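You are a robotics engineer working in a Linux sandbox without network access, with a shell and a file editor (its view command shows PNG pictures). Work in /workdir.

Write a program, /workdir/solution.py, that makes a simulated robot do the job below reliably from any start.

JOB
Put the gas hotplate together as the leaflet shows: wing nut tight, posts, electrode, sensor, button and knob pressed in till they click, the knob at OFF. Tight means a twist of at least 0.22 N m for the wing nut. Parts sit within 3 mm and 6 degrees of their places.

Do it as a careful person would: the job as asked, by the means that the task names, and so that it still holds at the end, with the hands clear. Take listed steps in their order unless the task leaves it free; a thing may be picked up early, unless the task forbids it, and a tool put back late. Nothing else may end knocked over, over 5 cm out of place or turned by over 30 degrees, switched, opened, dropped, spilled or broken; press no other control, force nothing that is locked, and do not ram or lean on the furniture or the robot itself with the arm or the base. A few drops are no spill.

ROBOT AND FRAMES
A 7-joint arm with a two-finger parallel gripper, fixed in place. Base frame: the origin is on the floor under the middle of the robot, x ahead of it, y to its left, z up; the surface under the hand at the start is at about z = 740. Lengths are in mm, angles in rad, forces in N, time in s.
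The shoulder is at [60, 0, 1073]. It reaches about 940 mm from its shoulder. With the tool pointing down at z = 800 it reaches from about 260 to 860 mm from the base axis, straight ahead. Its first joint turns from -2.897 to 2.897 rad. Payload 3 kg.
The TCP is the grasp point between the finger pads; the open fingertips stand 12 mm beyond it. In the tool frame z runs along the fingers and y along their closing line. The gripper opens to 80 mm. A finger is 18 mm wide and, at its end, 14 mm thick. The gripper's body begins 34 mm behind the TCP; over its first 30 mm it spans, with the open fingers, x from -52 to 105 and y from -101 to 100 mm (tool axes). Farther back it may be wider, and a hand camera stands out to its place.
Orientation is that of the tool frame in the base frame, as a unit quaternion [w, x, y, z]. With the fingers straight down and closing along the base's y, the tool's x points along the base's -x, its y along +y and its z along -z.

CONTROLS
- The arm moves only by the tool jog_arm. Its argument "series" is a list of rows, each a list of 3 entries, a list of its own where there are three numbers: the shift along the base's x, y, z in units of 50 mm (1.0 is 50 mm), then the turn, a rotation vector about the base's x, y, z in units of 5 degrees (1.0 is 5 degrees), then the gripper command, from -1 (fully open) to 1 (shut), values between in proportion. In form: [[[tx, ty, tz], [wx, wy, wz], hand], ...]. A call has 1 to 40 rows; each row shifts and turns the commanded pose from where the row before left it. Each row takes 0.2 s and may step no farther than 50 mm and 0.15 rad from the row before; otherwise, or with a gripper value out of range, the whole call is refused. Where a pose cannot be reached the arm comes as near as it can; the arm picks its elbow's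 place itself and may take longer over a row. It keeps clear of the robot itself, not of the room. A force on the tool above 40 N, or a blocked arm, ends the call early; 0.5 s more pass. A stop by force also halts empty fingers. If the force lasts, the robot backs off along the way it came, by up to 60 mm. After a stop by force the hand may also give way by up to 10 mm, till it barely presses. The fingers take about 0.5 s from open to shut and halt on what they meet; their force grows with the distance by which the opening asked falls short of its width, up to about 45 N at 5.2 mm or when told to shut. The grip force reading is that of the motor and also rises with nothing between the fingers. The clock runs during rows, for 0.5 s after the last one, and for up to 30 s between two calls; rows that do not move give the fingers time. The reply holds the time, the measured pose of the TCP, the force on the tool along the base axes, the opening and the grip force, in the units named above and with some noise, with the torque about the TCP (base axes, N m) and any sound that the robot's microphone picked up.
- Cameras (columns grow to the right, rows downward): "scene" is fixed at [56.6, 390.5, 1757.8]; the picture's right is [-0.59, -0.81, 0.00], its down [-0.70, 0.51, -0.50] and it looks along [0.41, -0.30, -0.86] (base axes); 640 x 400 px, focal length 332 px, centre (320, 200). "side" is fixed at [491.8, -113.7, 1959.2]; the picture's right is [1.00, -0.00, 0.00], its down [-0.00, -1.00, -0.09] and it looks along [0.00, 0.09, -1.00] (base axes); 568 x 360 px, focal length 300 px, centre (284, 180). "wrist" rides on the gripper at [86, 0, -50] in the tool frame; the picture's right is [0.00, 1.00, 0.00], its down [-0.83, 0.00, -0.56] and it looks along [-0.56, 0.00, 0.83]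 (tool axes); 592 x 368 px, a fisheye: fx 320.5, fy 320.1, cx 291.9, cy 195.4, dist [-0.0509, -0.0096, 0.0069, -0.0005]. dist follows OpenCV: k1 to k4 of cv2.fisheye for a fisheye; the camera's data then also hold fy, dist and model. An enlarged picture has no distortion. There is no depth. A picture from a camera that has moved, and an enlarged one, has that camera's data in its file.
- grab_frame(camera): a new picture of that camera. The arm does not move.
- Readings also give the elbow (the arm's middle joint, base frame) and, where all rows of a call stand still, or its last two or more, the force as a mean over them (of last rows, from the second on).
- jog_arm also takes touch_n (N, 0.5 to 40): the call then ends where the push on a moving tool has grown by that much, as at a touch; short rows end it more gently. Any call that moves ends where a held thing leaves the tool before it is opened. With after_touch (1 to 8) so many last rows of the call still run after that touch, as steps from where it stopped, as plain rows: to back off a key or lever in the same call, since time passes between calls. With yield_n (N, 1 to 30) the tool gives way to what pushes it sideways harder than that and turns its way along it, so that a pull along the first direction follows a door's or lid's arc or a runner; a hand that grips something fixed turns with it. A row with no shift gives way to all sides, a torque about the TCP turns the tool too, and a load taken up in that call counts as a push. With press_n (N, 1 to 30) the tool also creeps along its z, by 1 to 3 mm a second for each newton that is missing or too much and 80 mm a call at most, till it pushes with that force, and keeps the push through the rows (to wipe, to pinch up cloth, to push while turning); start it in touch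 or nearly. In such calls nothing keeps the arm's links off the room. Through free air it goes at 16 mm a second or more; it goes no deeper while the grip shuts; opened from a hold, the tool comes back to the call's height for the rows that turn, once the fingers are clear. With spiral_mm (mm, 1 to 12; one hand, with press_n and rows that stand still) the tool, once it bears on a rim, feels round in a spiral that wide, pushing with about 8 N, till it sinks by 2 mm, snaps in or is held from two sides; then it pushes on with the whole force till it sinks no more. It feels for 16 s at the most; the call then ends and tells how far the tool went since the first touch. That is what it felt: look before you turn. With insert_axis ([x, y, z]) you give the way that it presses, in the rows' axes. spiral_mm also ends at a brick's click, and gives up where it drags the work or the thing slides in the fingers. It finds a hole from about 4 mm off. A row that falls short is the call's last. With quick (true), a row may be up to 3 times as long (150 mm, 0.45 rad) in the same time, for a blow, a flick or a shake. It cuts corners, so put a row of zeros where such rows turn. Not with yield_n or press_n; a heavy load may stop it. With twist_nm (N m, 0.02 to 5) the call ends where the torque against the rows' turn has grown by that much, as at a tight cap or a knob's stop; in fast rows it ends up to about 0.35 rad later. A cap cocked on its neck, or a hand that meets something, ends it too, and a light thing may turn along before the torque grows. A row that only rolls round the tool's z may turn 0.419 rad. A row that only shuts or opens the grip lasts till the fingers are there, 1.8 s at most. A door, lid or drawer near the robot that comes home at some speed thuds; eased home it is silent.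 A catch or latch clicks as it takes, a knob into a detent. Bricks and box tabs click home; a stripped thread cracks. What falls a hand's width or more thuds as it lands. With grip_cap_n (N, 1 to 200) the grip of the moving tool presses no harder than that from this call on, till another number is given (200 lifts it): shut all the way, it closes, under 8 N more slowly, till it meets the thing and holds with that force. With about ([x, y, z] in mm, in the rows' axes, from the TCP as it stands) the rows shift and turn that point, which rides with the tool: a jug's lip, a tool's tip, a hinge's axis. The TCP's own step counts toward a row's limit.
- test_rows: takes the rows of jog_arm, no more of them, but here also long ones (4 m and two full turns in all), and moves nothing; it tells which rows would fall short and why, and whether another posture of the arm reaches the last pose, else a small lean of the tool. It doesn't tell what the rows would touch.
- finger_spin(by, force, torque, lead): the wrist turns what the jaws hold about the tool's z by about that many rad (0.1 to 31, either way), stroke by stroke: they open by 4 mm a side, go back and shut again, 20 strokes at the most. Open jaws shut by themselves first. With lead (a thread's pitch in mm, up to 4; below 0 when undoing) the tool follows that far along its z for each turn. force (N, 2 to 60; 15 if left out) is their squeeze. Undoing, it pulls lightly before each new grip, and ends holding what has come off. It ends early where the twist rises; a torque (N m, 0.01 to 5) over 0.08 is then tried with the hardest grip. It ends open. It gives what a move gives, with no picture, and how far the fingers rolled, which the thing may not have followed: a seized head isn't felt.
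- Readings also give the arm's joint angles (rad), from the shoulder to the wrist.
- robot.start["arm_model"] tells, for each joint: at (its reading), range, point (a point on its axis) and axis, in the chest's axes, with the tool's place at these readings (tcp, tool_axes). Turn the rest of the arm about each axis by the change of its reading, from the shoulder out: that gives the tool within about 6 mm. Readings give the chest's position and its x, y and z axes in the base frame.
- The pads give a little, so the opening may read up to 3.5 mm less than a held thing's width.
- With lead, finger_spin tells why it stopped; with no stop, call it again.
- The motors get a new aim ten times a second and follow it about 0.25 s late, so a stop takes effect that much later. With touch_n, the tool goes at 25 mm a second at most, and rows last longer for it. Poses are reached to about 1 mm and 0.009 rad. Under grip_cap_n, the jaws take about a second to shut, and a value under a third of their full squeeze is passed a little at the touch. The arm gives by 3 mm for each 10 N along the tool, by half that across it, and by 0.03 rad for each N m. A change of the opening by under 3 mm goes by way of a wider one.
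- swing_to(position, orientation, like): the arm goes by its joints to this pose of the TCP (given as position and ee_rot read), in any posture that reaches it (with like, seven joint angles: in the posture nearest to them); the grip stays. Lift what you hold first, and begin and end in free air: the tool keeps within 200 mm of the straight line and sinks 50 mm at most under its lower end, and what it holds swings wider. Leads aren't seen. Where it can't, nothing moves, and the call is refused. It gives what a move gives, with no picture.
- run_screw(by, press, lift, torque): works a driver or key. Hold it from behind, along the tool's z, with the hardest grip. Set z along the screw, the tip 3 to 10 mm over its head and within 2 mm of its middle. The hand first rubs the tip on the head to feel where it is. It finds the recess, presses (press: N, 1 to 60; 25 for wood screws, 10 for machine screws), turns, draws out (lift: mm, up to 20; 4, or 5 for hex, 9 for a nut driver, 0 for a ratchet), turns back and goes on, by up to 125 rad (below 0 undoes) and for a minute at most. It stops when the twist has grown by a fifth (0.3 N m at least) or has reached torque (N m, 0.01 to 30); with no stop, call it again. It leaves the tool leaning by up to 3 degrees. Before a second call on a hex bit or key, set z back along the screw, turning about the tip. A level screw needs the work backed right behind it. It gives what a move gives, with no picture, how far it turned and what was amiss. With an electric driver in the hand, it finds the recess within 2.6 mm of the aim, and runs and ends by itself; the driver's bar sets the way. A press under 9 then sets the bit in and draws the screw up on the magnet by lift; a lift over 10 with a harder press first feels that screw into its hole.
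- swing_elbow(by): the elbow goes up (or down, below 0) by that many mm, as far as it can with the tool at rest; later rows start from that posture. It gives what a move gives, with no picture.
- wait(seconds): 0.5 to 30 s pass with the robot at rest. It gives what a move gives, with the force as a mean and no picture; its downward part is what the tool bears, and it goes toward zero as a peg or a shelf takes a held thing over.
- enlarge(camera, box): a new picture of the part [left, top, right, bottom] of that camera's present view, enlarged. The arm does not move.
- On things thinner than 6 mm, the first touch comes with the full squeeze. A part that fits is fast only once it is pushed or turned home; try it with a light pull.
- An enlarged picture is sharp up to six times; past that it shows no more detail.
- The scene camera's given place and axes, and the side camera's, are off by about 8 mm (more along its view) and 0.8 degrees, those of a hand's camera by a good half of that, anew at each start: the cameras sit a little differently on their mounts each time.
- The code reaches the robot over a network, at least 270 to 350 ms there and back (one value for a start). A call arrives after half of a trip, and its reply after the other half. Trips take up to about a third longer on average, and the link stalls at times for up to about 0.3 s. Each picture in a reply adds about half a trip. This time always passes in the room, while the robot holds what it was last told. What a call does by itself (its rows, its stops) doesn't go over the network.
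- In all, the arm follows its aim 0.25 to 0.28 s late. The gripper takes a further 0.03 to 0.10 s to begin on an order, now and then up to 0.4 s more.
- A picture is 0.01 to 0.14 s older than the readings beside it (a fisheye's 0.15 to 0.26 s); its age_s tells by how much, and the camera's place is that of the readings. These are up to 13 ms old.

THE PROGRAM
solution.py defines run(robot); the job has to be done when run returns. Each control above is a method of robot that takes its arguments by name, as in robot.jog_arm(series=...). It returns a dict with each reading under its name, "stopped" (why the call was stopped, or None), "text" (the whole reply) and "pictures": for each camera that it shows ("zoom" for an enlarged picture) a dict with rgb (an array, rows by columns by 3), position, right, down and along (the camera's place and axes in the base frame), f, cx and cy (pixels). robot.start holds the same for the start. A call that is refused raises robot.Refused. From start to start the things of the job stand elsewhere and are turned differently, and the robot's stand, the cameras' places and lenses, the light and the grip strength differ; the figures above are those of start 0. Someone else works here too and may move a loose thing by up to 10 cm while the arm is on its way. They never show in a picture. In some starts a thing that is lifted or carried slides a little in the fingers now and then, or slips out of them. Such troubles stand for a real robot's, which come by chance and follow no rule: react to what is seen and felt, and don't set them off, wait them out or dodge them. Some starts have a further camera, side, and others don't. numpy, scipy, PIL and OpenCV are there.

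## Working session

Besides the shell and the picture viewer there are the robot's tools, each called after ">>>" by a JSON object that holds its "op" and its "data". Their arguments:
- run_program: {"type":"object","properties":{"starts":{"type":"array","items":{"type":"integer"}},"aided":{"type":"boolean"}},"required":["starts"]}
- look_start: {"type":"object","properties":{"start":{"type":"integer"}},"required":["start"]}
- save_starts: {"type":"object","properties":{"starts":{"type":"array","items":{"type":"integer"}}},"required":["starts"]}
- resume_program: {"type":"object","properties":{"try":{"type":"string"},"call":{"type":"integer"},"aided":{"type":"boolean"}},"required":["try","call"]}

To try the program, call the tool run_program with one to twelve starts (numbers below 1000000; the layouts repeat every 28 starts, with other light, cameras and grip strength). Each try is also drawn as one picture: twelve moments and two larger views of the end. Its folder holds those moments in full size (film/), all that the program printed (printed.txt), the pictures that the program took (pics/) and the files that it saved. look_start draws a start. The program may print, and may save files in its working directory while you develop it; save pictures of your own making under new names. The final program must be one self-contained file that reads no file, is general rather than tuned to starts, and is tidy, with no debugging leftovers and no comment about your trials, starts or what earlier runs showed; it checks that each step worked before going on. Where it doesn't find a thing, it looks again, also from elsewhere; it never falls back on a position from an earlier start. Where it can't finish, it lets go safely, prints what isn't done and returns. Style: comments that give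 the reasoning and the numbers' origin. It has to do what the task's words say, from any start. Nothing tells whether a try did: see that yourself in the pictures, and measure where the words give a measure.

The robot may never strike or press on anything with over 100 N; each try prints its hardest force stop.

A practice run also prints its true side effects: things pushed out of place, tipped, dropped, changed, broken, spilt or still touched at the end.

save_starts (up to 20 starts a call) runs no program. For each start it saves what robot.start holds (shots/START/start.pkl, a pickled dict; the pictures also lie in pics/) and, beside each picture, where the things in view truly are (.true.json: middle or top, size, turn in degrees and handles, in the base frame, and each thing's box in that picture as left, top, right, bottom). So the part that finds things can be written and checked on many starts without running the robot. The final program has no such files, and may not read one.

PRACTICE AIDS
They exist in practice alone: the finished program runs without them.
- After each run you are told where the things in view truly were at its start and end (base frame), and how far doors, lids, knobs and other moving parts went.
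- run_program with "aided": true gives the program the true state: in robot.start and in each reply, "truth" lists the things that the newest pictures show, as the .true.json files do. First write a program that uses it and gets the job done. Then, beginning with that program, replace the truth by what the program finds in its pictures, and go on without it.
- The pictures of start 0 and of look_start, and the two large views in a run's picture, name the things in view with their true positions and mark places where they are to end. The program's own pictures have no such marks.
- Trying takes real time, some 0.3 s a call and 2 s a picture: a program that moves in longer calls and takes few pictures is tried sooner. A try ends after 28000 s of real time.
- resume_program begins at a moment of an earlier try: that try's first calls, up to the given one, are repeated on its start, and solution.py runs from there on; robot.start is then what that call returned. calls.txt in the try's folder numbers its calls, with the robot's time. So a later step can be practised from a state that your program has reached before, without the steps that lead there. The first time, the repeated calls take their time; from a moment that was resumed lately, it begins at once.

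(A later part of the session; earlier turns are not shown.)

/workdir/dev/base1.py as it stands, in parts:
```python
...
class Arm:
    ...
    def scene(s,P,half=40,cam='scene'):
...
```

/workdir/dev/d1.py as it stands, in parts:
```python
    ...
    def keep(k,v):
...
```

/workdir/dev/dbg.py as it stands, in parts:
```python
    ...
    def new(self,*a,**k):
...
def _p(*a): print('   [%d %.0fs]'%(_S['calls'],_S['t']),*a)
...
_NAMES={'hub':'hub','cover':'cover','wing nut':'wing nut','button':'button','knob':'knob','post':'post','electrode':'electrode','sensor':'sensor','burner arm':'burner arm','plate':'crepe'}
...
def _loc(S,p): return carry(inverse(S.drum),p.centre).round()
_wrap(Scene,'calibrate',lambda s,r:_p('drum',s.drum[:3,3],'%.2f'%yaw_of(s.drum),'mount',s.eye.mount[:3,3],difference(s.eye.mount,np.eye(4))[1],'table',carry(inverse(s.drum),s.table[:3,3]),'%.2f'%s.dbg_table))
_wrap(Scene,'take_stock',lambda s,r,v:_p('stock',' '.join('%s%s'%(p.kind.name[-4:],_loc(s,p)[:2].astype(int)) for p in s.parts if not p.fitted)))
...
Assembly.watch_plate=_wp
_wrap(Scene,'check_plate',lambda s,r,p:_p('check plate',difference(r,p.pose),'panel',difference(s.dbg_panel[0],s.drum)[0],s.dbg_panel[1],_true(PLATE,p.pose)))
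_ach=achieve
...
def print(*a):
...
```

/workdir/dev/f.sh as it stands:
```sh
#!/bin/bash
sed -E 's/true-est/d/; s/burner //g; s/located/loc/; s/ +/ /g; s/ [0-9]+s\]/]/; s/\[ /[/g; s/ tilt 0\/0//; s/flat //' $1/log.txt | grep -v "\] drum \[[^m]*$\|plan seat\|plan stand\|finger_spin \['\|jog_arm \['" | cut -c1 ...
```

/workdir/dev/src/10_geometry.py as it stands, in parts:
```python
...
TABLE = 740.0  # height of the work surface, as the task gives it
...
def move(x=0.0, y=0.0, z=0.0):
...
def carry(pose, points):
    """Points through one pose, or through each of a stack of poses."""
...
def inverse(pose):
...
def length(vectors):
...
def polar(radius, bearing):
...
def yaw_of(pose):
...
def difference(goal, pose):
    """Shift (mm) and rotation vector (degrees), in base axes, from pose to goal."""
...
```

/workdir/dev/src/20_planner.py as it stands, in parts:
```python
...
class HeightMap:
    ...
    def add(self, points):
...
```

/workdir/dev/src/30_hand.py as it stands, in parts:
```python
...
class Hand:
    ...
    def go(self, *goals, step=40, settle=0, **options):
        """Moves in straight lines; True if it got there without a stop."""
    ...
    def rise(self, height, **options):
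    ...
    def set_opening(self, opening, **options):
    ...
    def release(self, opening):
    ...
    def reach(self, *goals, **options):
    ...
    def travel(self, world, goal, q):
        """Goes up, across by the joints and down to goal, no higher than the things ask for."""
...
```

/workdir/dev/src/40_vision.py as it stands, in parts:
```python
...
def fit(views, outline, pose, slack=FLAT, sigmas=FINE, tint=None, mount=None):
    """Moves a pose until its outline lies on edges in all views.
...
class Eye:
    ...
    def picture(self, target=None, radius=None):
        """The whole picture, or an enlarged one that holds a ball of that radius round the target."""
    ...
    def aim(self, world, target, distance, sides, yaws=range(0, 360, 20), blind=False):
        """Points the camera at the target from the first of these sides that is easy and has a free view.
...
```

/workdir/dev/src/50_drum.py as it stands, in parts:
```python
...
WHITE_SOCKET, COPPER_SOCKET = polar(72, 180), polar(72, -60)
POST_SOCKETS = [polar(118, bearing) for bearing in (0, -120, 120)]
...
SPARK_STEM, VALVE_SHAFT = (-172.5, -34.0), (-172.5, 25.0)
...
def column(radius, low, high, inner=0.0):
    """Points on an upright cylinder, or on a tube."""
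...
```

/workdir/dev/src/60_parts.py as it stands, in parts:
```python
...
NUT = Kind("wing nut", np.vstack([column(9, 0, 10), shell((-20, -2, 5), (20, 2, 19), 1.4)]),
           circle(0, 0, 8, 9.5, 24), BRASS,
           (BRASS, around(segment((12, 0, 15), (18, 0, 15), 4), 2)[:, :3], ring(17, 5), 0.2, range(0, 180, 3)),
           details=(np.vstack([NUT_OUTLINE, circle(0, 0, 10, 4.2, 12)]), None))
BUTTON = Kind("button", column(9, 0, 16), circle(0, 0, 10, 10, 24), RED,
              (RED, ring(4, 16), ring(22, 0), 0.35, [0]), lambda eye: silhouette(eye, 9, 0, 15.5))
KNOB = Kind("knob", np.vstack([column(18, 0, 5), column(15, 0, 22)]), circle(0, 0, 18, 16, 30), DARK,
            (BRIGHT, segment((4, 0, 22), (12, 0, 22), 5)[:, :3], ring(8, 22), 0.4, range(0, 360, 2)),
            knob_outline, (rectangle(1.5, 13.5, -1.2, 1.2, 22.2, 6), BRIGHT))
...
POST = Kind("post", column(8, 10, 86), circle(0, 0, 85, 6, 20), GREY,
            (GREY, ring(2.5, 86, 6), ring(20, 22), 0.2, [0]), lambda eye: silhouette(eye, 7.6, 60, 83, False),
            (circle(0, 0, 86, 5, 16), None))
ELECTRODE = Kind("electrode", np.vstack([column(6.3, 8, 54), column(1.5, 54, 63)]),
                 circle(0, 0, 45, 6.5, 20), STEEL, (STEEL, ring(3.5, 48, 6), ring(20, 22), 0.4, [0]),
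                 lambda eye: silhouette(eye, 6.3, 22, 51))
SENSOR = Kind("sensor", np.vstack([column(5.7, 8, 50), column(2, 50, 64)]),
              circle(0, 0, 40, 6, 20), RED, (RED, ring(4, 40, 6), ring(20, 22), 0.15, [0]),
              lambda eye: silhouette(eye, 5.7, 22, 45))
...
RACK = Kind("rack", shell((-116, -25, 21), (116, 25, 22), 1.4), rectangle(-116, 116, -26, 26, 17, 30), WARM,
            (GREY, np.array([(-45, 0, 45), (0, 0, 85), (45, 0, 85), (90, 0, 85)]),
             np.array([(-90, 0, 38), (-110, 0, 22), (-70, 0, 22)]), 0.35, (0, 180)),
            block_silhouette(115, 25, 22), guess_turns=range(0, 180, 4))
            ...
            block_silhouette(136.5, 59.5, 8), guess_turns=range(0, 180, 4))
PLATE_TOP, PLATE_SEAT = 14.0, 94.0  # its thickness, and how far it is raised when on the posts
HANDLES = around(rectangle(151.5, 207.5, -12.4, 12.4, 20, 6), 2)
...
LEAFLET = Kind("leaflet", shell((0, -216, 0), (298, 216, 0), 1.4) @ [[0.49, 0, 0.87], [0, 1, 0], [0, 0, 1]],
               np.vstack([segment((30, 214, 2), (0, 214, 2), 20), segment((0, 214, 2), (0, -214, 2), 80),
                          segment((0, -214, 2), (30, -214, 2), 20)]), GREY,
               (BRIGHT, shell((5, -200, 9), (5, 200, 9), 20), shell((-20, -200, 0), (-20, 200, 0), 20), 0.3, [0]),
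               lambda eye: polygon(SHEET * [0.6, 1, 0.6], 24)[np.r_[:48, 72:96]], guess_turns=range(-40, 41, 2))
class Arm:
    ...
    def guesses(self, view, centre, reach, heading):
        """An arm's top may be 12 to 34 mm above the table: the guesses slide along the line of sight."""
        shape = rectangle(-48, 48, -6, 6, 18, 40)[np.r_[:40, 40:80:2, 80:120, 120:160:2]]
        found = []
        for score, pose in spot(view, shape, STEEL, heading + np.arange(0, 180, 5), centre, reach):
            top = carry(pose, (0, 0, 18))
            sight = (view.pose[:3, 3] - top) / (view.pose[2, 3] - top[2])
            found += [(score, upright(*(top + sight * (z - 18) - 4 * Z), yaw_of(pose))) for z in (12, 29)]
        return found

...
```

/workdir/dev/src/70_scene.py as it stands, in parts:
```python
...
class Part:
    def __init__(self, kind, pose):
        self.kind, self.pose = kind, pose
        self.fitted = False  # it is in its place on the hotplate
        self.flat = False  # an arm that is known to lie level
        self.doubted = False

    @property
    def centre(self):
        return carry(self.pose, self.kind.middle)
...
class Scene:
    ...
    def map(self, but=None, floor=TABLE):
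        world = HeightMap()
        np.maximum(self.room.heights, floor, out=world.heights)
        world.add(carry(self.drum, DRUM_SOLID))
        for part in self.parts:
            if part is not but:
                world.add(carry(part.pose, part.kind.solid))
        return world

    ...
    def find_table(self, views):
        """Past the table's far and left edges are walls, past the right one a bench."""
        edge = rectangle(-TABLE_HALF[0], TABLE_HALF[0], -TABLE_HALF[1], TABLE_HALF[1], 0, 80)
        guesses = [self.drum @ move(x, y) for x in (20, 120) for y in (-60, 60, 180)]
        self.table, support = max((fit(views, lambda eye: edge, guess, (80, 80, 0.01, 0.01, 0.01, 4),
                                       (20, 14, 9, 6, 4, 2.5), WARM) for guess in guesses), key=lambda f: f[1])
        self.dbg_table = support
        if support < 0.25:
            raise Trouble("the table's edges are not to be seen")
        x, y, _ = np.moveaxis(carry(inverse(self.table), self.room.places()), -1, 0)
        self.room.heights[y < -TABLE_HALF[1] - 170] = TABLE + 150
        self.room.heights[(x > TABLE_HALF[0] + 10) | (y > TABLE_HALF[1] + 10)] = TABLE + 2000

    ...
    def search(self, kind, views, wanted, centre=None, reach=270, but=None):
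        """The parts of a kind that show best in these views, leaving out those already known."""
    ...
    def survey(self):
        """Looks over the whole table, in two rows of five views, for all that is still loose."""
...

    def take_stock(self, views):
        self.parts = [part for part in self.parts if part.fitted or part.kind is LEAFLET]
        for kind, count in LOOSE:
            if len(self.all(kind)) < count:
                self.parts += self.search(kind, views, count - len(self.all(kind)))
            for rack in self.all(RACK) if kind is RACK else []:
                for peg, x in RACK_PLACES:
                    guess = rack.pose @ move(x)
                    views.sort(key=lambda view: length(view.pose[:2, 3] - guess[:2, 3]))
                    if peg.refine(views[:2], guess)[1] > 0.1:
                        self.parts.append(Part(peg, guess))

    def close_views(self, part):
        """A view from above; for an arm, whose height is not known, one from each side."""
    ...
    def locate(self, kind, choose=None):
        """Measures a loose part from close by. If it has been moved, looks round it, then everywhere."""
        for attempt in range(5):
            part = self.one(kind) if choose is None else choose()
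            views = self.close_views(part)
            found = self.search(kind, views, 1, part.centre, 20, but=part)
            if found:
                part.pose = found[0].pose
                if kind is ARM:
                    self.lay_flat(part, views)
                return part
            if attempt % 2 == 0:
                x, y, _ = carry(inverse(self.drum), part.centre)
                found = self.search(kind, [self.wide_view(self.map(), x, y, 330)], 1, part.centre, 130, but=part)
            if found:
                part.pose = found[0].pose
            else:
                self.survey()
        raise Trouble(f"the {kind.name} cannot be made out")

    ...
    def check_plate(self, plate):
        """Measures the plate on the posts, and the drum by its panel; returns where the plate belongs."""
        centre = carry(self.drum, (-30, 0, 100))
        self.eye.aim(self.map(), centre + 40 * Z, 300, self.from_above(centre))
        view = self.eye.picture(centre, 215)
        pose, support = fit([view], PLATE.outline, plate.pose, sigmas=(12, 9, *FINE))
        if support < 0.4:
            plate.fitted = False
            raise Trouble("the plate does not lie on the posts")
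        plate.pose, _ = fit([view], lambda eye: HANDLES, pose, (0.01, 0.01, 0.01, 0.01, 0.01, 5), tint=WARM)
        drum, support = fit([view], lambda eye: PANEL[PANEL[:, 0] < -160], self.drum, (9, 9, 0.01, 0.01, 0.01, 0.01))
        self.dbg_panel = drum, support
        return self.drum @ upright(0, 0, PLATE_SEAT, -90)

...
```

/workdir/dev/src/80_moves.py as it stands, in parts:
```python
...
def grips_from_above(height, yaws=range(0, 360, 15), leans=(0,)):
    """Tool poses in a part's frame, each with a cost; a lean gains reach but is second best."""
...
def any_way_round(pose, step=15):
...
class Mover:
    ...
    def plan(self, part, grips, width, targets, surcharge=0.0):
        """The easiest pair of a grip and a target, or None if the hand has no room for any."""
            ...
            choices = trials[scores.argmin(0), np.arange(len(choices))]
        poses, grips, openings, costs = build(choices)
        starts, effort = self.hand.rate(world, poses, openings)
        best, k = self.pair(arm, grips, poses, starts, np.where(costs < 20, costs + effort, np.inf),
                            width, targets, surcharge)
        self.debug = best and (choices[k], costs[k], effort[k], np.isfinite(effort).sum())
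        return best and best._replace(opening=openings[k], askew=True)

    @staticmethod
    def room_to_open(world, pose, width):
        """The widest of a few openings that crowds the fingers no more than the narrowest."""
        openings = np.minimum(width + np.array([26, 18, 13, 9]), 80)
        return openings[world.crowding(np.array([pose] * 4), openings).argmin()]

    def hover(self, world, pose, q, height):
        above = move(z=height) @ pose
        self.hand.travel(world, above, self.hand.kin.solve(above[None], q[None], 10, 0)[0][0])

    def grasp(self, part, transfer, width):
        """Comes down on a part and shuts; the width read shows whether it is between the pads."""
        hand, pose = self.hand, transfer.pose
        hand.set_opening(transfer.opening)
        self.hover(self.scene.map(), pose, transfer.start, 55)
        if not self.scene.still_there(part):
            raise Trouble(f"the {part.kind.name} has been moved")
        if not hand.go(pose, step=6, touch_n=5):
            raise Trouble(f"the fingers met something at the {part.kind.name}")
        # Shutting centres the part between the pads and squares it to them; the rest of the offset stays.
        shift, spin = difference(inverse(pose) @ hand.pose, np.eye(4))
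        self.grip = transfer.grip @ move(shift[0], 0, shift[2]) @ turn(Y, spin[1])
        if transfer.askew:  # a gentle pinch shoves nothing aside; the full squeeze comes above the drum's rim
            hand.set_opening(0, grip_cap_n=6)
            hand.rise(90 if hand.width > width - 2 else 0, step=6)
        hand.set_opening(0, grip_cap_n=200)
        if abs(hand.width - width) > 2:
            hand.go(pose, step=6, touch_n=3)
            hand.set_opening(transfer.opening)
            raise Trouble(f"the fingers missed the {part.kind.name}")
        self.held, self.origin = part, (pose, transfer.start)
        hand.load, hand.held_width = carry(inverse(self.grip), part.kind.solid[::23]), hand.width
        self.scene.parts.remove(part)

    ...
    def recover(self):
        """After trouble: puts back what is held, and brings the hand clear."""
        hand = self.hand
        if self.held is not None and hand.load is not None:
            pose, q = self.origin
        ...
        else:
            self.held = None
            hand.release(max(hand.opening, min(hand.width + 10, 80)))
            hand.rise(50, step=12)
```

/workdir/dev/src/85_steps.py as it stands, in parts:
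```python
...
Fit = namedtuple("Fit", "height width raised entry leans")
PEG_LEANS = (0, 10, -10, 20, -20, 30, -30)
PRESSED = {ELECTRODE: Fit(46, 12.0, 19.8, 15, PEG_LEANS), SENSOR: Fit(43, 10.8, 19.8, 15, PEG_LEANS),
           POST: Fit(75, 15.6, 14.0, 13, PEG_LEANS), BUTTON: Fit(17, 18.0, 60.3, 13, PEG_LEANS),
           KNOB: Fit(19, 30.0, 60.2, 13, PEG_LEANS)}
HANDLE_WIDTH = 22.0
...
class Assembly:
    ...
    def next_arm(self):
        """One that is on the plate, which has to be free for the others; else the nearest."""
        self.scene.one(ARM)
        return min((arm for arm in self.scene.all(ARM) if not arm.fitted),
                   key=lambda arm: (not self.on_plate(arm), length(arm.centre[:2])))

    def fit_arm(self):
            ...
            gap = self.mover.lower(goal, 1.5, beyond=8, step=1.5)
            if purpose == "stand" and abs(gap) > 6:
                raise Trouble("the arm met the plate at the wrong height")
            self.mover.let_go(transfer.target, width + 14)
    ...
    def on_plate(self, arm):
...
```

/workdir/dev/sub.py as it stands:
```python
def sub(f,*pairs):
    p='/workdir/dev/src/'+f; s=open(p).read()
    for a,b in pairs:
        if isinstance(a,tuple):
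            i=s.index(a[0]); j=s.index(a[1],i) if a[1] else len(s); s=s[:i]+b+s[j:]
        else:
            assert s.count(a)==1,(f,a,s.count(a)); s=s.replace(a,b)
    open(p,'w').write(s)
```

View /tmp/a.png

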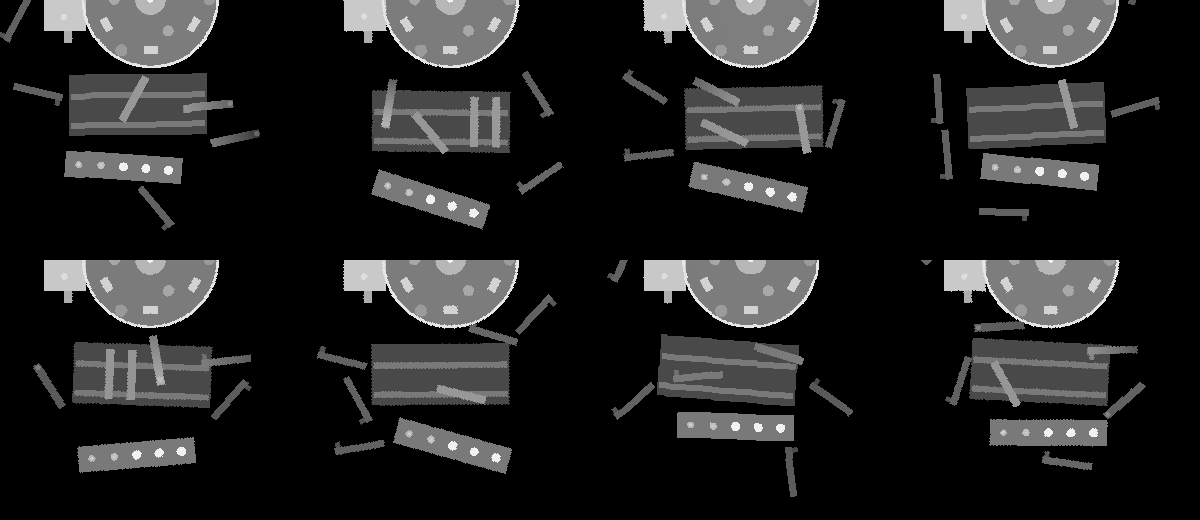

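```bash
cd /workdir; cat > /tmp/p.py <<'E'
exec(open('/workdir/dev/sub.py').read())
sub('60_parts.py',("PLATE_TOP, PLATE_SEAT = 14.0, 94.0","PLATE_TOP, PLATE_SEAT = 14.0, 92.0"))
sub('85_steps.py',("KNOB: Fit(19, 30.0, 60.2, 13, PEG_LEANS)","KNOB: Fit(15, 35.8, 60.2, 13, PEG_LEANS)"),
 ('''            if purpose == "stand" and abs(gap) > 6:
''','''            if gap > 14 or (purpose == "stand" and abs(gap) > 6):
'''))
sub('70_scene.py',
('''        self.doubted = False

''','''        self.doubted = False
        self.fallen = False  # it left the fingers at this pose, and has not been found since

'''),
('''            if part is not but:
                world.add(carry(part.pose, part.kind.solid))
''','''            if part.fallen:  # it may even stand on end, anywhere near
                world.add(column(120, 115, 115) + (*part.centre[:2], TABLE))
            elif part is not but:
                world.add(carry(part.pose, part.kind.solid))
'''),
('''        self.parts = [part for part in self.parts if part.fitted or part.kind is LEAFLET]
''','''        self.parts = [part for part in self.parts
                      if part.fitted or part.kind is LEAFLET or (part.kind is RACK and self.stays(part, views))]
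'''),
('''    def take_stock(self, views):
''','''    @staticmethod
    def stays(part, views):
        pose, support = fit(views, part.kind.outline, part.pose, tint=part.kind.tint)
        return support > 0.2 and length(carry(pose, part.kind.middle) - part.centre) < 6

    def take_stock(self, views):
'''),
('''            views = self.close_views(part)
            found = self.search(kind, views, 1, part.centre, 20, but=part)
''','''            found = []
            if not part.fallen:
                views = self.close_views(part)
                found = self.search(kind, views, 1, part.centre, 20, but=part)
'''),
('''                part.pose = found[0].pose
            else:
                self.survey()''','''                part.pose, part.fallen = found[0].pose, False
            else:
                self.survey()'''),
('''        self.dbg_panel = drum, support
''','''        if support > 0.4 and length(difference(drum, self.drum)[0]) > 1.5:
            self.drum = drum
'''),
('''        self.dbg_table = support
''',''),
)
sub('80_moves.py',('''            self.held = None
            hand.release(max''','''            if self.held is not None:
                self.held.pose, self.held.fallen = hand.pose @ inverse(self.grip), True
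                self.scene.parts.append(self.held)
            self.held = None
            hand.release(max'''),
('''        hand.load, hand.held_width = carry(inverse(self.grip), part.kind.solid[::23]), hand.width
''','''        # It may slide down in the fingers, or swing down where it is pinched near one end.
        solid = carry(inverse(self.grip), part.kind.solid[::23])
        hand.load = np.vstack([solid + 10 * Z] + [move(z=length(solid).max())[None, :3, 3]] * transfer.askew)
        hand.held_width = hand.width
'''))
sub('85_steps.py',('''key=lambda arm: (not self.on_plate(arm), length(arm.centre[:2])))''','''key=lambda arm: (not arm.fallen, not self.on_plate(arm), length(arm.centre[:2])))'''),
('''        """One that is on the plate, which has to be free for the others; else the nearest."""''','''        """One that has fallen or is on the plate, which has to be free for the others; else the nearest."""'''))
E
python3 /tmp/p.py; sed -i "s/,'%.2f'%s.dbg_table))/))/; s/,'panel',difference(s.dbg_panel\[0\],s.drum)\[0\],s.dbg_panel\[1\]//" dev/dbg.py
cat > dev/dropx.py <<'E'

# ---- data: parts let go on purpose in the drum, with pictures before and after
import random as _r
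DATA=[]
def _shots(job,target,keep=None):
    S,E,out=job.scene,job.eye,[]
    y=yaw_of(S.drum)
    for k,(b,t) in enumerate(((y+180,3),(y+120,22),(y+240,22))):
        W=S.map(floor=TABLE+125)
        if keep: job.hand.travel(W,keep[k]['aim'],keep[k]['q'])
        else: E.aim(W,target+40*Z,260,[(b,t),(b,10)],blind=True)
        rec={}
        rob=job.hand.robot; old=rob._r.enlarge
        class Tap:
            start=rob.start
            def enlarge(s,**k):
                r=rob.enlarge(**k); rec['picture']=r['pictures']['zoom']; rec['truth']=r.get('truth'); return r
        job.hand.robot=Tap(); E.picture(target,185); job.hand.robot=rob
        rec['truth2']=rob.grab_frame(camera='wrist').get('truth') if keep and k==0 else None
        out.append(dict(rec,pose=job.hand.pose,width=job.hand.width,aim=job.hand.aim,q=job.hand.q))
    return out
def _drop(job,kind,seat,grips,width,heights,part=None):
    S,M,H=job.scene,job.mover,job.hand
    c=carry(S.drum,(-25 if kind not in (KNOB,BUTTON) else -150,0,50))
    H.set_opening(80); before=_shots(job,c)
    part=part or S.locate(kind)
    T=M.plan(part,grips,width,seat)
    M.grasp(part,T,width); H.reach(move(z=25)@H.aim,step=5)
    h=_r.uniform(*heights); off=_r.choice([0,0,10,30])*np.array(polar(1,_r.uniform(0,360)))
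    goal=move(*off,0)@T.target@M.grip
    M.hover(S.map(floor=TABLE+60),goal,T.end,h+25+40*(length(off)>0)); H.go(move(z=h+40*(length(off)>0))@goal,step=8)
    M.held=None; H.load=None; H.opening=width+6; H.go(H.aim,settle=3); H.rise(100); H.set_opening(80)
    after=_shots(job,c,before)
    DATA.append(dict(kind=kind.name,before=before,after=after,drum=S.drum,mount=job.eye.mount,at=move(z=h)@goal@inverse(M.grip),parts=[(p.kind.name,p.pose,p.fitted) for p in S.parts]))
    _pk.dump(DATA,open('drops.pkl','wb'))
    D=inverse(S.drum)
    _p('dropped',kind.name,'h %.0f'%h,off,[(carry(D,t['centre']).round(),t['tilt']) for t in after[0]['truth2'] if _NAMES[kind.name] in t['name'] and length(carry(D,t['centre'])[:2])<200])
def _drop_pressed(job,kind,place):
    how=PRESSED[kind]
    _drop(job,kind,any_way_round(job.scene.drum@move(*place,how.raised)),grips_from_above(how.height,leans=how.leans),how.width,(how.entry+4,how.entry+35))
_ls=leaflet_steps
def leaflet_steps(job):
    st=[s for s in _ls(job) if s[0].startswith(('survey','hub','burner','cover'))]
    st+=[('nut',lambda:_drop(job,NUT,any_way_round(job.scene.drum@move(z=73.5)),grips_from_above(14,(0,180)),16.6,(20,45)))]
    for k,p in [(ELECTRODE,WHITE_SOCKET),(SENSOR,COPPER_SOCKET),*((POST,s) for s in POST_SOCKETS),(BUTTON,SPARK_STEM),(KNOB,VALVE_SHAFT)]:
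        st+=[(k.name,partial(_drop_pressed,job,k,p))]
    return st
E
dev/build.sh dev/dbg.py dev/dropx.py
```

```text
(no output)
```

>>> {"op": "run_program", "data": {"starts": [9,7,2,13], "aided": true}}

```text
start 9: the program ran to its end; ended at 139 s after 67 calls; force stops 0; side effects: none; picture: runs/033_start9/film.png
truly, at the start (base frame, mm): gas hotplate drum middle [692.0, -2.0, 784.0], turned -89.0 degrees; burner hub middle [471.0, 268.0, 754.0], turned -94.0 degrees; burner arm middle [631.0, -233.0, 755.0], turned 6.0 degrees; burner arm middle [826.0, -423.0, 747.0], turned -82.0 degrees; burner arm middle [502.0, -286.0, 747.0], turned 43.0 degrees; burner arm middle [474.0, -3.0, 747.0], turned 68.0 degrees; burner arm middle [791.0, -188.0, 751.0], turned 163.0 degrees; burner arm middle [901.0, -272.0, 747.0], turned -34.0 degrees; burner cover middle [532.0, 617.0, 745.0], turned -116.0 degrees; crepe plate middle [733.0, 396.0, 752.0], turned 88.0 degrees; wing nut middle [551.0, 219.0, 749.0], turned -95.0 degrees; plate post middle [710.0, -335.0, 788.0], turned -90.0 degrees; plate post middle [755.0, -335.0, 788.0], turned -90.0 degrees; plate post middle [800.0, -335.0, 788.0], turned -90.0 degrees; spark electrode middle [665.0, -335.0, 776.0], turned -90.0 degrees; flame sensor middle [620.0, -335.0, 776.0], turned -90.0 degrees
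truly, at the end (base frame, mm): gas hotplate drum middle [692.0, -2.0, 784.0], turned -89.0 degrees; burner hub middle [471.0, 268.0, 754.0], turned -94.0 degrees; burner arm middle [631.0, -233.0, 755.0], turned 6.0 degrees; burner arm middle [826.0, -423.0, 747.0], turned -82.0 degrees; burner arm middle [502.0, -286.0, 747.0], turned 43.0 degrees; burner arm middle [474.0, -3.0, 747.0], turned 68.0 degrees; burner arm middle [791.0, -188.0, 751.0], turned 163.0 degrees; burner arm middle [901.0, -272.0, 747.0], turned -34.0 degrees; burner cover middle [532.0, 617.0, 745.0], turned -116.0 degrees; crepe plate middle [733.0, 396.0, 752.0], turned 88.0 degrees; wing nut middle [551.0, 219.0, 749.0], turned -95.0 degrees; plate post middle [710.0, -335.0, 788.0], turned -90.0 degrees; plate post middle [755.0, -335.0, 788.0], turned -90.0 degrees; plate post middle [800.0, -335.0, 788.0], turned -90.0 degrees; spark electrode middle [665.0, -335.0, 776.0], turned -90.0 degrees; flame sensor middle [620.0, -335.0, 776.0], turned -90.0 degrees
['!!! GAVE UP survey', 'Not done: survey, hub, burner arm 1, burner arm 2, burner arm 3, burner arm 4, burner arm 5, burner arm 6, cover, nut, electrode, sensor, post, post, post, button, knob'] drops 0 troubles 7    [67 139s] end cpu 41 mem 214

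start 7: the program ran to its end; ended at 1725 s after 807 calls; force stops 0; side effects: none; picture: runs/033_start7/film.png
truly, at the start (base frame, mm): gas hotplate drum middle [542.0, 344.0, 784.0], turned -45.0 degrees; burner hub middle [248.0, 369.0, 754.0], turned 101.0 degrees; burner arm middle [634.0, 38.0, 747.0], turned 163.0 degrees; burner arm middle [555.0, 79.0, 747.0], turned 31.0 degrees; burner arm middle [701.0, -21.0, 747.0], turned 55.0 degrees; burner arm middle [771.0, 413.0, 747.0], turned -88.0 degrees; burner arm middle [734.0, 328.0, 747.0], turned 29.0 degrees; burner arm middle [775.0, 195.0, 762.0], turned 31.0 degrees; burner cover middle [53.0, 578.0, 745.0], turned -92.0 degrees; crepe plate middle [262.0, 676.0, 752.0], turned 131.0 degrees; wing nut middle [204.0, 460.0, 749.0], turned 104.0 degrees; plate post middle [836.0, 111.0, 788.0], turned -60.0 degrees; plate post middle [875.0, 133.0, 788.0], turned -60.0 degrees; plate post middle [914.0, 155.0, 788.0], turned -60.0 degrees; spark electrode middle [797.0, 89.0, 776.0], turned -60.0 degrees; flame sensor middle [757.0, 67.0, 776.0], turned -60.0 degrees
truly, at the end (base frame, mm): gas hotplate drum middle [542.0, 344.0, 784.0], turned -45.0 degrees; burner hub middle [569.0, 371.0, 776.0], turned 75.0 degrees; burner arm middle [554.0, 321.0, 797.0], turned -110.0 degrees; burner arm middle [630.0, 388.0, 792.0], turned 15.0 degrees; burner arm middle [590.0, 448.0, 787.0], turned 75.0 degrees; burner arm middle [622.0, 317.0, 792.0], turned -45.0 degrees; burner arm middle [525.0, 416.0, 792.0], turned 135.0 degrees; burner arm middle [507.0, 355.0, 792.0], turned -166.0 degrees; burner cover middle [570.0, 372.0, 809.0], turned -158.0 degrees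; crepe plate middle [262.0, 676.0, 752.0], turned 131.0 degrees; wing nut middle [553.0, 470.0, 770.0], turned -17.0 degrees; plate post middle [633.0, 412.0, 770.0], turned -60.0 degrees; plate post middle [596.0, 295.0, 775.0], turned 7.0 degrees; plate post middle [394.0, 378.0, 748.0], turned -91.0 degrees; spark electrode middle [522.0, 322.0, 803.0], turned 0.0 degrees; flame sensor middle [666.0, 339.0, 790.0], turned 29.0 degrees
['!!! GAVE UP burner arm 4', '!!! GAVE UP button'] drops 0 troubles 15    [806 1725s] end cpu 283 mem 237

start 2: the program ran to its end; ended at 1373 s after 660 calls; force stops 0; side effects: none; picture: runs/033_start2/film.png
truly, at the start (base frame, mm): gas hotplate drum middle [450.0, -365.0, 784.0], turned -135.0 degrees; burner hub middle [479.0, -104.0, 754.0], turned -101.0 degrees; burner arm middle [116.0, -463.0, 747.0], turned -39.0 degrees; burner arm middle [418.0, -683.0, 747.0], turned -152.0 degrees; burner arm middle [206.0, -367.0, 747.0], turned -76.0 degrees; burner arm middle [251.0, -543.0, 762.0], turned -71.0 degrees; burner arm middle [297.0, -476.0, 752.0], turned 108.0 degrees; burner arm middle [368.0, -650.0, 762.0], turned 54.0 degrees; burner cover middle [725.0, 151.0, 745.0], turned -37.0 degrees; crepe plate middle [752.0, -141.0, 752.0], turned -137.0 degrees; wing nut middle [592.0, -45.0, 749.0], turned -102.0 degrees; plate post middle [208.0, -654.0, 788.0], turned -148.0 degrees; plate post middle [232.0, -692.0, 788.0], turned -148.0 degrees; plate post middle [256.0, -730.0, 788.0], turned -148.0 degrees; spark electrode middle [184.0, -616.0, 776.0], turned -148.0 degrees; flame sensor middle [160.0, -578.0, 776.0], turned -148.0 degrees
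truly, at the end (base frame, mm): gas hotplate drum middle [450.0, -365.0, 784.0], turned -135.0 degrees; burner hub middle [477.0, -392.0, 776.0], turned -135.0 degrees; burner arm middle [493.0, -453.0, 792.0], turned -75.0 degrees; burner arm middle [523.0, -348.0, 791.0], turned 45.0 degrees; burner arm middle [433.0, -437.0, 792.0], turned -135.0 degrees; burner arm middle [461.0, -331.0, 791.0], turned 106.0 degrees; burner arm middle [539.0, -408.0, 792.0], turned -15.0 degrees; burner arm middle [417.0, -376.0, 791.0], turned 166.0 degrees; burner cover middle [477.0, -392.0, 808.0], turned -97.0 degrees; crepe plate middle [752.0, -141.0, 752.0], turned -137.0 degrees; wing nut middle [477.0, -393.0, 831.0], turned -136.0 degrees; plate post middle [575.0, -527.0, 748.0], turned 30.0 degrees; plate post middle [388.0, -407.0, 800.0], turned -133.0 degrees; plate post middle [514.0, -308.0, 794.0], turned 131.0 degrees; spark electrode middle [426.0, -341.0, 797.0], turned 145.0 degrees; flame sensor middle [462.0, -460.0, 803.0], turned -124.0 degrees
[] drops 0 troubles 7    [659 1372s] end cpu 279 mem 222

start 13: the program ran to its end; ended at 1087 s after 533 calls; force stops 0; side effects: none; picture: runs/033_start13/film.png
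truly, at the start (base frame, mm): gas hotplate drum middle [561.0, -97.0, 784.0], turned -89.0 degrees; burner hub middle [405.0, 155.0, 754.0], turned -17.0 degrees; burner arm middle [508.0, -350.0, 762.0], turned -59.0 degrees; burner arm middle [397.0, -389.0, 747.0], turned -122.0 degrees; burner arm middle [769.0, -292.0, 747.0], turned -45.0 degrees; burner arm middle [425.0, -266.0, 751.0], turned 5.0 degrees; burner arm middle [772.0, -434.0, 747.0], turned -96.0 degrees; burner arm middle [664.0, -509.0, 747.0], turned -29.0 degrees; burner cover middle [395.0, 485.0, 745.0], turned 135.0 degrees; crepe plate middle [614.0, 310.0, 752.0], turned -92.0 degrees; wing nut middle [427.0, 246.0, 749.0], turned -75.0 degrees; plate post middle [562.0, -443.0, 788.0], turned -92.0 degrees; plate post middle [607.0, -444.0, 788.0], turned -92.0 degrees; plate post middle [651.0, -446.0, 788.0], turned -92.0 degrees; spark electrode middle [517.0, -441.0, 776.0], turned -92.0 degrees; flame sensor middle [472.0, -439.0, 776.0], turned -92.0 degrees
truly, at the end (base frame, mm): gas hotplate drum middle [561.0, -97.0, 784.0], turned -89.0 degrees; burner hub middle [600.0, -96.0, 776.0], turned -29.0 degrees; burner arm middle [655.0, -126.0, 792.0], turned -28.0 degrees; burner arm middle [598.0, -34.0, 792.0], turned 92.0 degrees; burner arm middle [602.0, -159.0, 792.0], turned -89.0 degrees; burner arm middle [653.0, -63.0, 792.0], turned 32.0 degrees; burner arm middle [546.0, -129.0, 791.0], turned -148.0 degrees; burner arm middle [544.0, -66.0, 791.0], turned 152.0 degrees; burner cover middle [600.0, -96.0, 808.0], turned 75.0 degrees; crepe plate middle [614.0, 310.0, 752.0], turned -92.0 degrees; wing nut middle [599.0, -96.0, 831.0], turned -119.0 degrees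; plate post middle [717.0, -93.0, 803.0], turned 57.0 degrees; plate post middle [543.0, -200.0, 803.0], turned -77.0 degrees; plate post middle [537.0, -52.0, 770.0], turned -149.0 degrees; spark electrode middle [529.0, -102.0, 802.0], turned -10.0 degrees; flame sensor middle [637.0, -157.0, 797.0], turned -34.0 degrees
[] drops 0 troubles 1    [533 1087s] end cpu 169 mem 221
```

```bash
cd /workdir; head -4 runs/033_start9/log.txt; for d in runs/033_start{7,2,13}; do echo $d; grep -h "dropped\|^[a-z!]" $d/log.txt | grep -v "done$" | sed 's/array//g; s/  */ /g' | cut -c1-150; done; dev/f.sh runs/033_start7 140 | sed -n '/arm 3: done/,/arm 5: done/p' | head -70
```

```text
survey: the camera cannot be brought there
survey: the camera cannot be brought there
survey: the camera cannot be brought there
survey: the camera cannot be brought there
runs/033_start7
burner arm 2: the burner arm has been moved
burner arm 2: the arm does not lie in its seat
burner arm 4: the burner arm has been moved
burner arm 4: the fingers missed the burner arm
burner arm 4: the fingers missed the burner arm
burner arm 4: the fingers missed the burner arm
burner arm 4: the arm met the plate at the wrong height
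burner arm 4: the burner arm has been moved
!!! GAVE UP burner arm 4
burner arm 5: the burner arm has been moved
burner arm 6: the fingers missed the burner arm
burner arm 6: the spigot does not go into the hub
burner arm 6: the spigot does not go into the hub
 [612 1408s] dropped wing nut h 23 [-2.4 9.7] [(([58., 81., 30.]), 129)]
 [641 1456s] dropped electrode h 48 [-0. -0.] [(([-69., -1., 63.]), 10)]
 [669 1500s] dropped sensor h 21 [ 27.2 -12.7] [(([ 45., -91., 50.]), 0)]
 [697 1544s] dropped post h 27 [ 23.8 -18.2] [(([ 73., -16., 30.]), 90)]
 [726 1592s] dropped post h 18 [ 6.7 -7.4] [(([ 73., -16., 30.]), 90), (([-36., -73., 35.]), 99)]
 [755 1641s] dropped post h 20 [-18.8 -23.4] [(([ 73., -16., 30.]), 90), (([-36., -73., 35.]), 99), (([-119., 129., 8.]), 90)]
button: there is no free way
way")
!!! GAVE UP button
knob: there is no free way
 [805 1723s] dropped knob h 45 [ 28.2 -10.3] []
runs/033_start2
burner arm 1: the burner arm has been moved
burner arm 3: the burner arm has been moved
burner arm 3: the fingers missed the burner arm
burner arm 3: the burner arm has been moved
burner arm 3: the hand has no room to take the burner arm
burner arm 3: the burner arm has been moved
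burner arm 6: no burner arm is to be seen
 [457 1041s] dropped wing nut h 32 [-0. 0.] [(([ 0., -1., 92.]), 0)]
 [487 1089s] dropped electrode h 44 [0. 0.] [(([-72., 0., 58.]), 0)]
 [516 1133s] dropped sensor h 40 [0. 0.] [(([ 37., -59., 65.]), 11)]
 [545 1182s] dropped post h 18 [ -1.8 -29.9] [(([164., -29., 8.]), 90)]
 [573 1228s] dropped post h 29 [25.1 16.5] [(([164., -29., 8.]), 90), (([-53., -74., 61.]), 0)]
 [602 1278s] dropped post h 44 [-0. -0.] [(([164., -29., 8.]), 90), (([-53., -74., 61.]), 0), (([-32., 85., 55.]), 61)]
 [630 1322s] dropped button h 36 [ 5.6 -8.3] []
 [658 1370s] dropped knob h 38 [30. 1.1] []
runs/033_start13
hub: the fingers missed the hub
 [329 744s] dropped wing nut h 33 [-0. -0.] [(([-1., 0., 91.]), 0)]
 [359 793s] dropped electrode h 22 [-0. -0.] [(([-71., -3., 63.]), 10)]
 [388 839s] dropped sensor h 25 [-0. -0.] [(([ 35., -62., 57.]), 0)]
 [417 890s] dropped post h 25 [-0. 0.] [(([117., -0., 63.]), 0)]
 [446 936s] dropped post h 41 [-0. 0.] [(([117., -0., 63.]), 0), (([ -60., -102., 63.]), 0)]
 [474 985s] dropped post h 48 [ 6.7 -7.4] [(([117., -0., 63.]), 0), (([ -60., -102., 63.]), 0), (([-62., 46., 30.]), 90)]
 [503 1032s] dropped button h 36 [0. 0.] []
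 [532 1084s] dropped knob h 20 [0. 0.] []
arm 3: done
 [227] loc arm [85. -152. 7.] roll 270 False d [-0.3 -1.5 -0.6] yaw 29.0/29 tilt 90/90
 [227] plan bed
 [227] grasp arm cost 19.3 tilt 23 open 69 ('askew', (array([-16.8, -57.4, 22.2, 6. , -0.2, 3.7, 69.1, -0.3]), np.float64(8.012708160783788)
arm 4: the arm has been moved
 [237] loc arm [84. -152. 9.] roll 270 False d [-0.3 -0.6 -1.7] yaw 29.0/29 tilt 90/90
 [237] plan bed
 [237] grasp arm cost 18.4 tilt 25 open 66 ('askew', (array([-20.9, -53.7, 24.6, 2.7, 0. , 5.7, 65.9, -0.4]), np.float64(6.360199273634459),
arm 4: the fingers missed the arm
 [253] loc arm [88. -159. 7.] roll 270 False d [0.1 -0.4 0.1] yaw 15.0/15 tilt 90/90
 [253] plan bed
 [253] grasp arm cost 16.5 tilt 24 open 80 ('askew', (array([-16.7, -55.6, 23.6, 1.5, -0.1, 4.8, 79.9, -0.8]), np.float64(5.128082084376294)
 [260] jog_arm STOPPED stopped in row 3: the held thing left the tool; the commanded pose is now the measured one
arm 4: the fingers missed the arm
 [270] search arm 20 0
 [273] search arm 130 1
 [277] loc arm [52. -167. 8.] roll 270 False d [-1.2 -1. -0.9] yaw 7.0/8 tilt 90/90
 [277] plan bed
 [277] grasp arm cost 12.8 tilt 30 open 78 ('askew', (array([-19.5, -53.2, 29.7, -0.1, 0. , 6.4, 78.1, -0.1]), np.float64(5.002040099914544)
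arm 4: the fingers missed the arm
 [295] loc arm [52. -172. 7.] roll 270 False d [-1. -0.5 0.4] yaw -11.0/-10 tilt 90/90
 [295] plan bed
 [295] grasp arm cost 12.0 tilt 32 open 45 ('askew', (array([-17.3, -30.5, 32.2, -0.2, -0. , 6. , 45.2, -1. ]), np.float64(3.9353487555543),
 [303] held w 12.4
 [307] lower 3.0 N gap 12.0 [0.2 -0.4 -0.4] w 12.4
 [308] in hand d [-4.6 -1.6 3. ] yaw 11.0/11 tilt 90/90 w 12.4
 [309] lower 1.5 N gap 22.9 [-1.3 -0.1 0.5] w 12.4
arm 4: the arm met the plate at the wrong height
 [314] lower 3.0 N gap 23.3 [-0.8 -0.1 0.7] w 12.5
 [322] loc arm [48. -169. 6.] roll 270 False d [-1.3 -0.8 0.6] yaw -38.0/-37 tilt 90/90
 [322] plan bed
 [322] grasp arm cost 11.6 tilt 30 open 43 ('askew', (array([-9.8, -8.7, 29.6, 0. , 0. , 5.3, 42.9, -0. ]), np.float64(3.8442339430949812), 
arm 4: the arm has been moved
!!! GAVE UP arm 4
 [334] loc arm [48. -169. 7.] roll 270 False d [-1.5 -1.1 -0.2] yaw -38.0/-37 tilt 90/90
 [334] plan bed
 [334] grasp arm cost 11.4 tilt 31 open 57 ('askew', (array([-3.4, -11.8, 30.8, 3.3, 0.1, 5.5, 57.3, -0.4]), np.float64(4.872141639089991), 
 [341] held w 12.1
 [346] in hand d [-1.5 -0.4 -3.8] yaw -10.0/-10 tilt 90/90 w 12.0
 [347] lower 1.5 N gap 3.4 [-0.4 0.2 0. ] w 12.0
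 [353] loc arm [-1. 435. 21.] roll 270 True d [-0.8 -0.7 -1. ] yaw -10.0/-9 tilt 90/90
 [353] grasp arm cost 2.9 tilt 0 open 38 
arm 5: the arm has been moved
 [362] loc arm [-2. 434. 21.] roll 270 True d [-0.7 -0.1 -1. ] yaw -10.0/-10 tilt 90/90
 [362] grasp arm cost 2.9 tilt 0 open 38 
 [366] held w 12.6
 [371] in hand d [-0.5 0.7 1. ] yaw 158.0/-41 tilt 90/90 w 12.6
 [372] lower 1.5 N gap -2.2 [0.1 0. 1.2] w 12.6
 [374] grasp arm cost 3.1 tilt 75 open 39 
 [382] held w 13.5
 [388] in hand d [-1.2 0.4 -0.3] yaw 135.0/135 w 13.4
 [389] lower 4.0 N gap 0.1 [0.1 -1. 0.2] w 13.4
arm 5: done
```

```bash
cd /workdir; python3 - <<'E'
from PIL import Image
import glob
F=sorted(glob.glob('runs/033_start9/pics/*_wrist.png'))[1:7]
print(F)
ims=[Image.open(f).convert('RGB') for f in F]
W=Image.new('RGB',(592*2,368*2))
for k,i in enumerate(ims[:4]): W.paste(i,((k%2)*592,(k//2)*368))
W.save('/tmp/a.png')
E
```

```text
['runs/033_start9/pics/003_wrist.png', 'runs/033_start9/pics/006_wrist.png', 'runs/033_start9/pics/008_wrist.png', 'runs/033_start9/pics/017_wrist.png', 'runs/033_start9/pics/020_wrist.png', 'runs/033_start9/pics/022_wrist.png']
```

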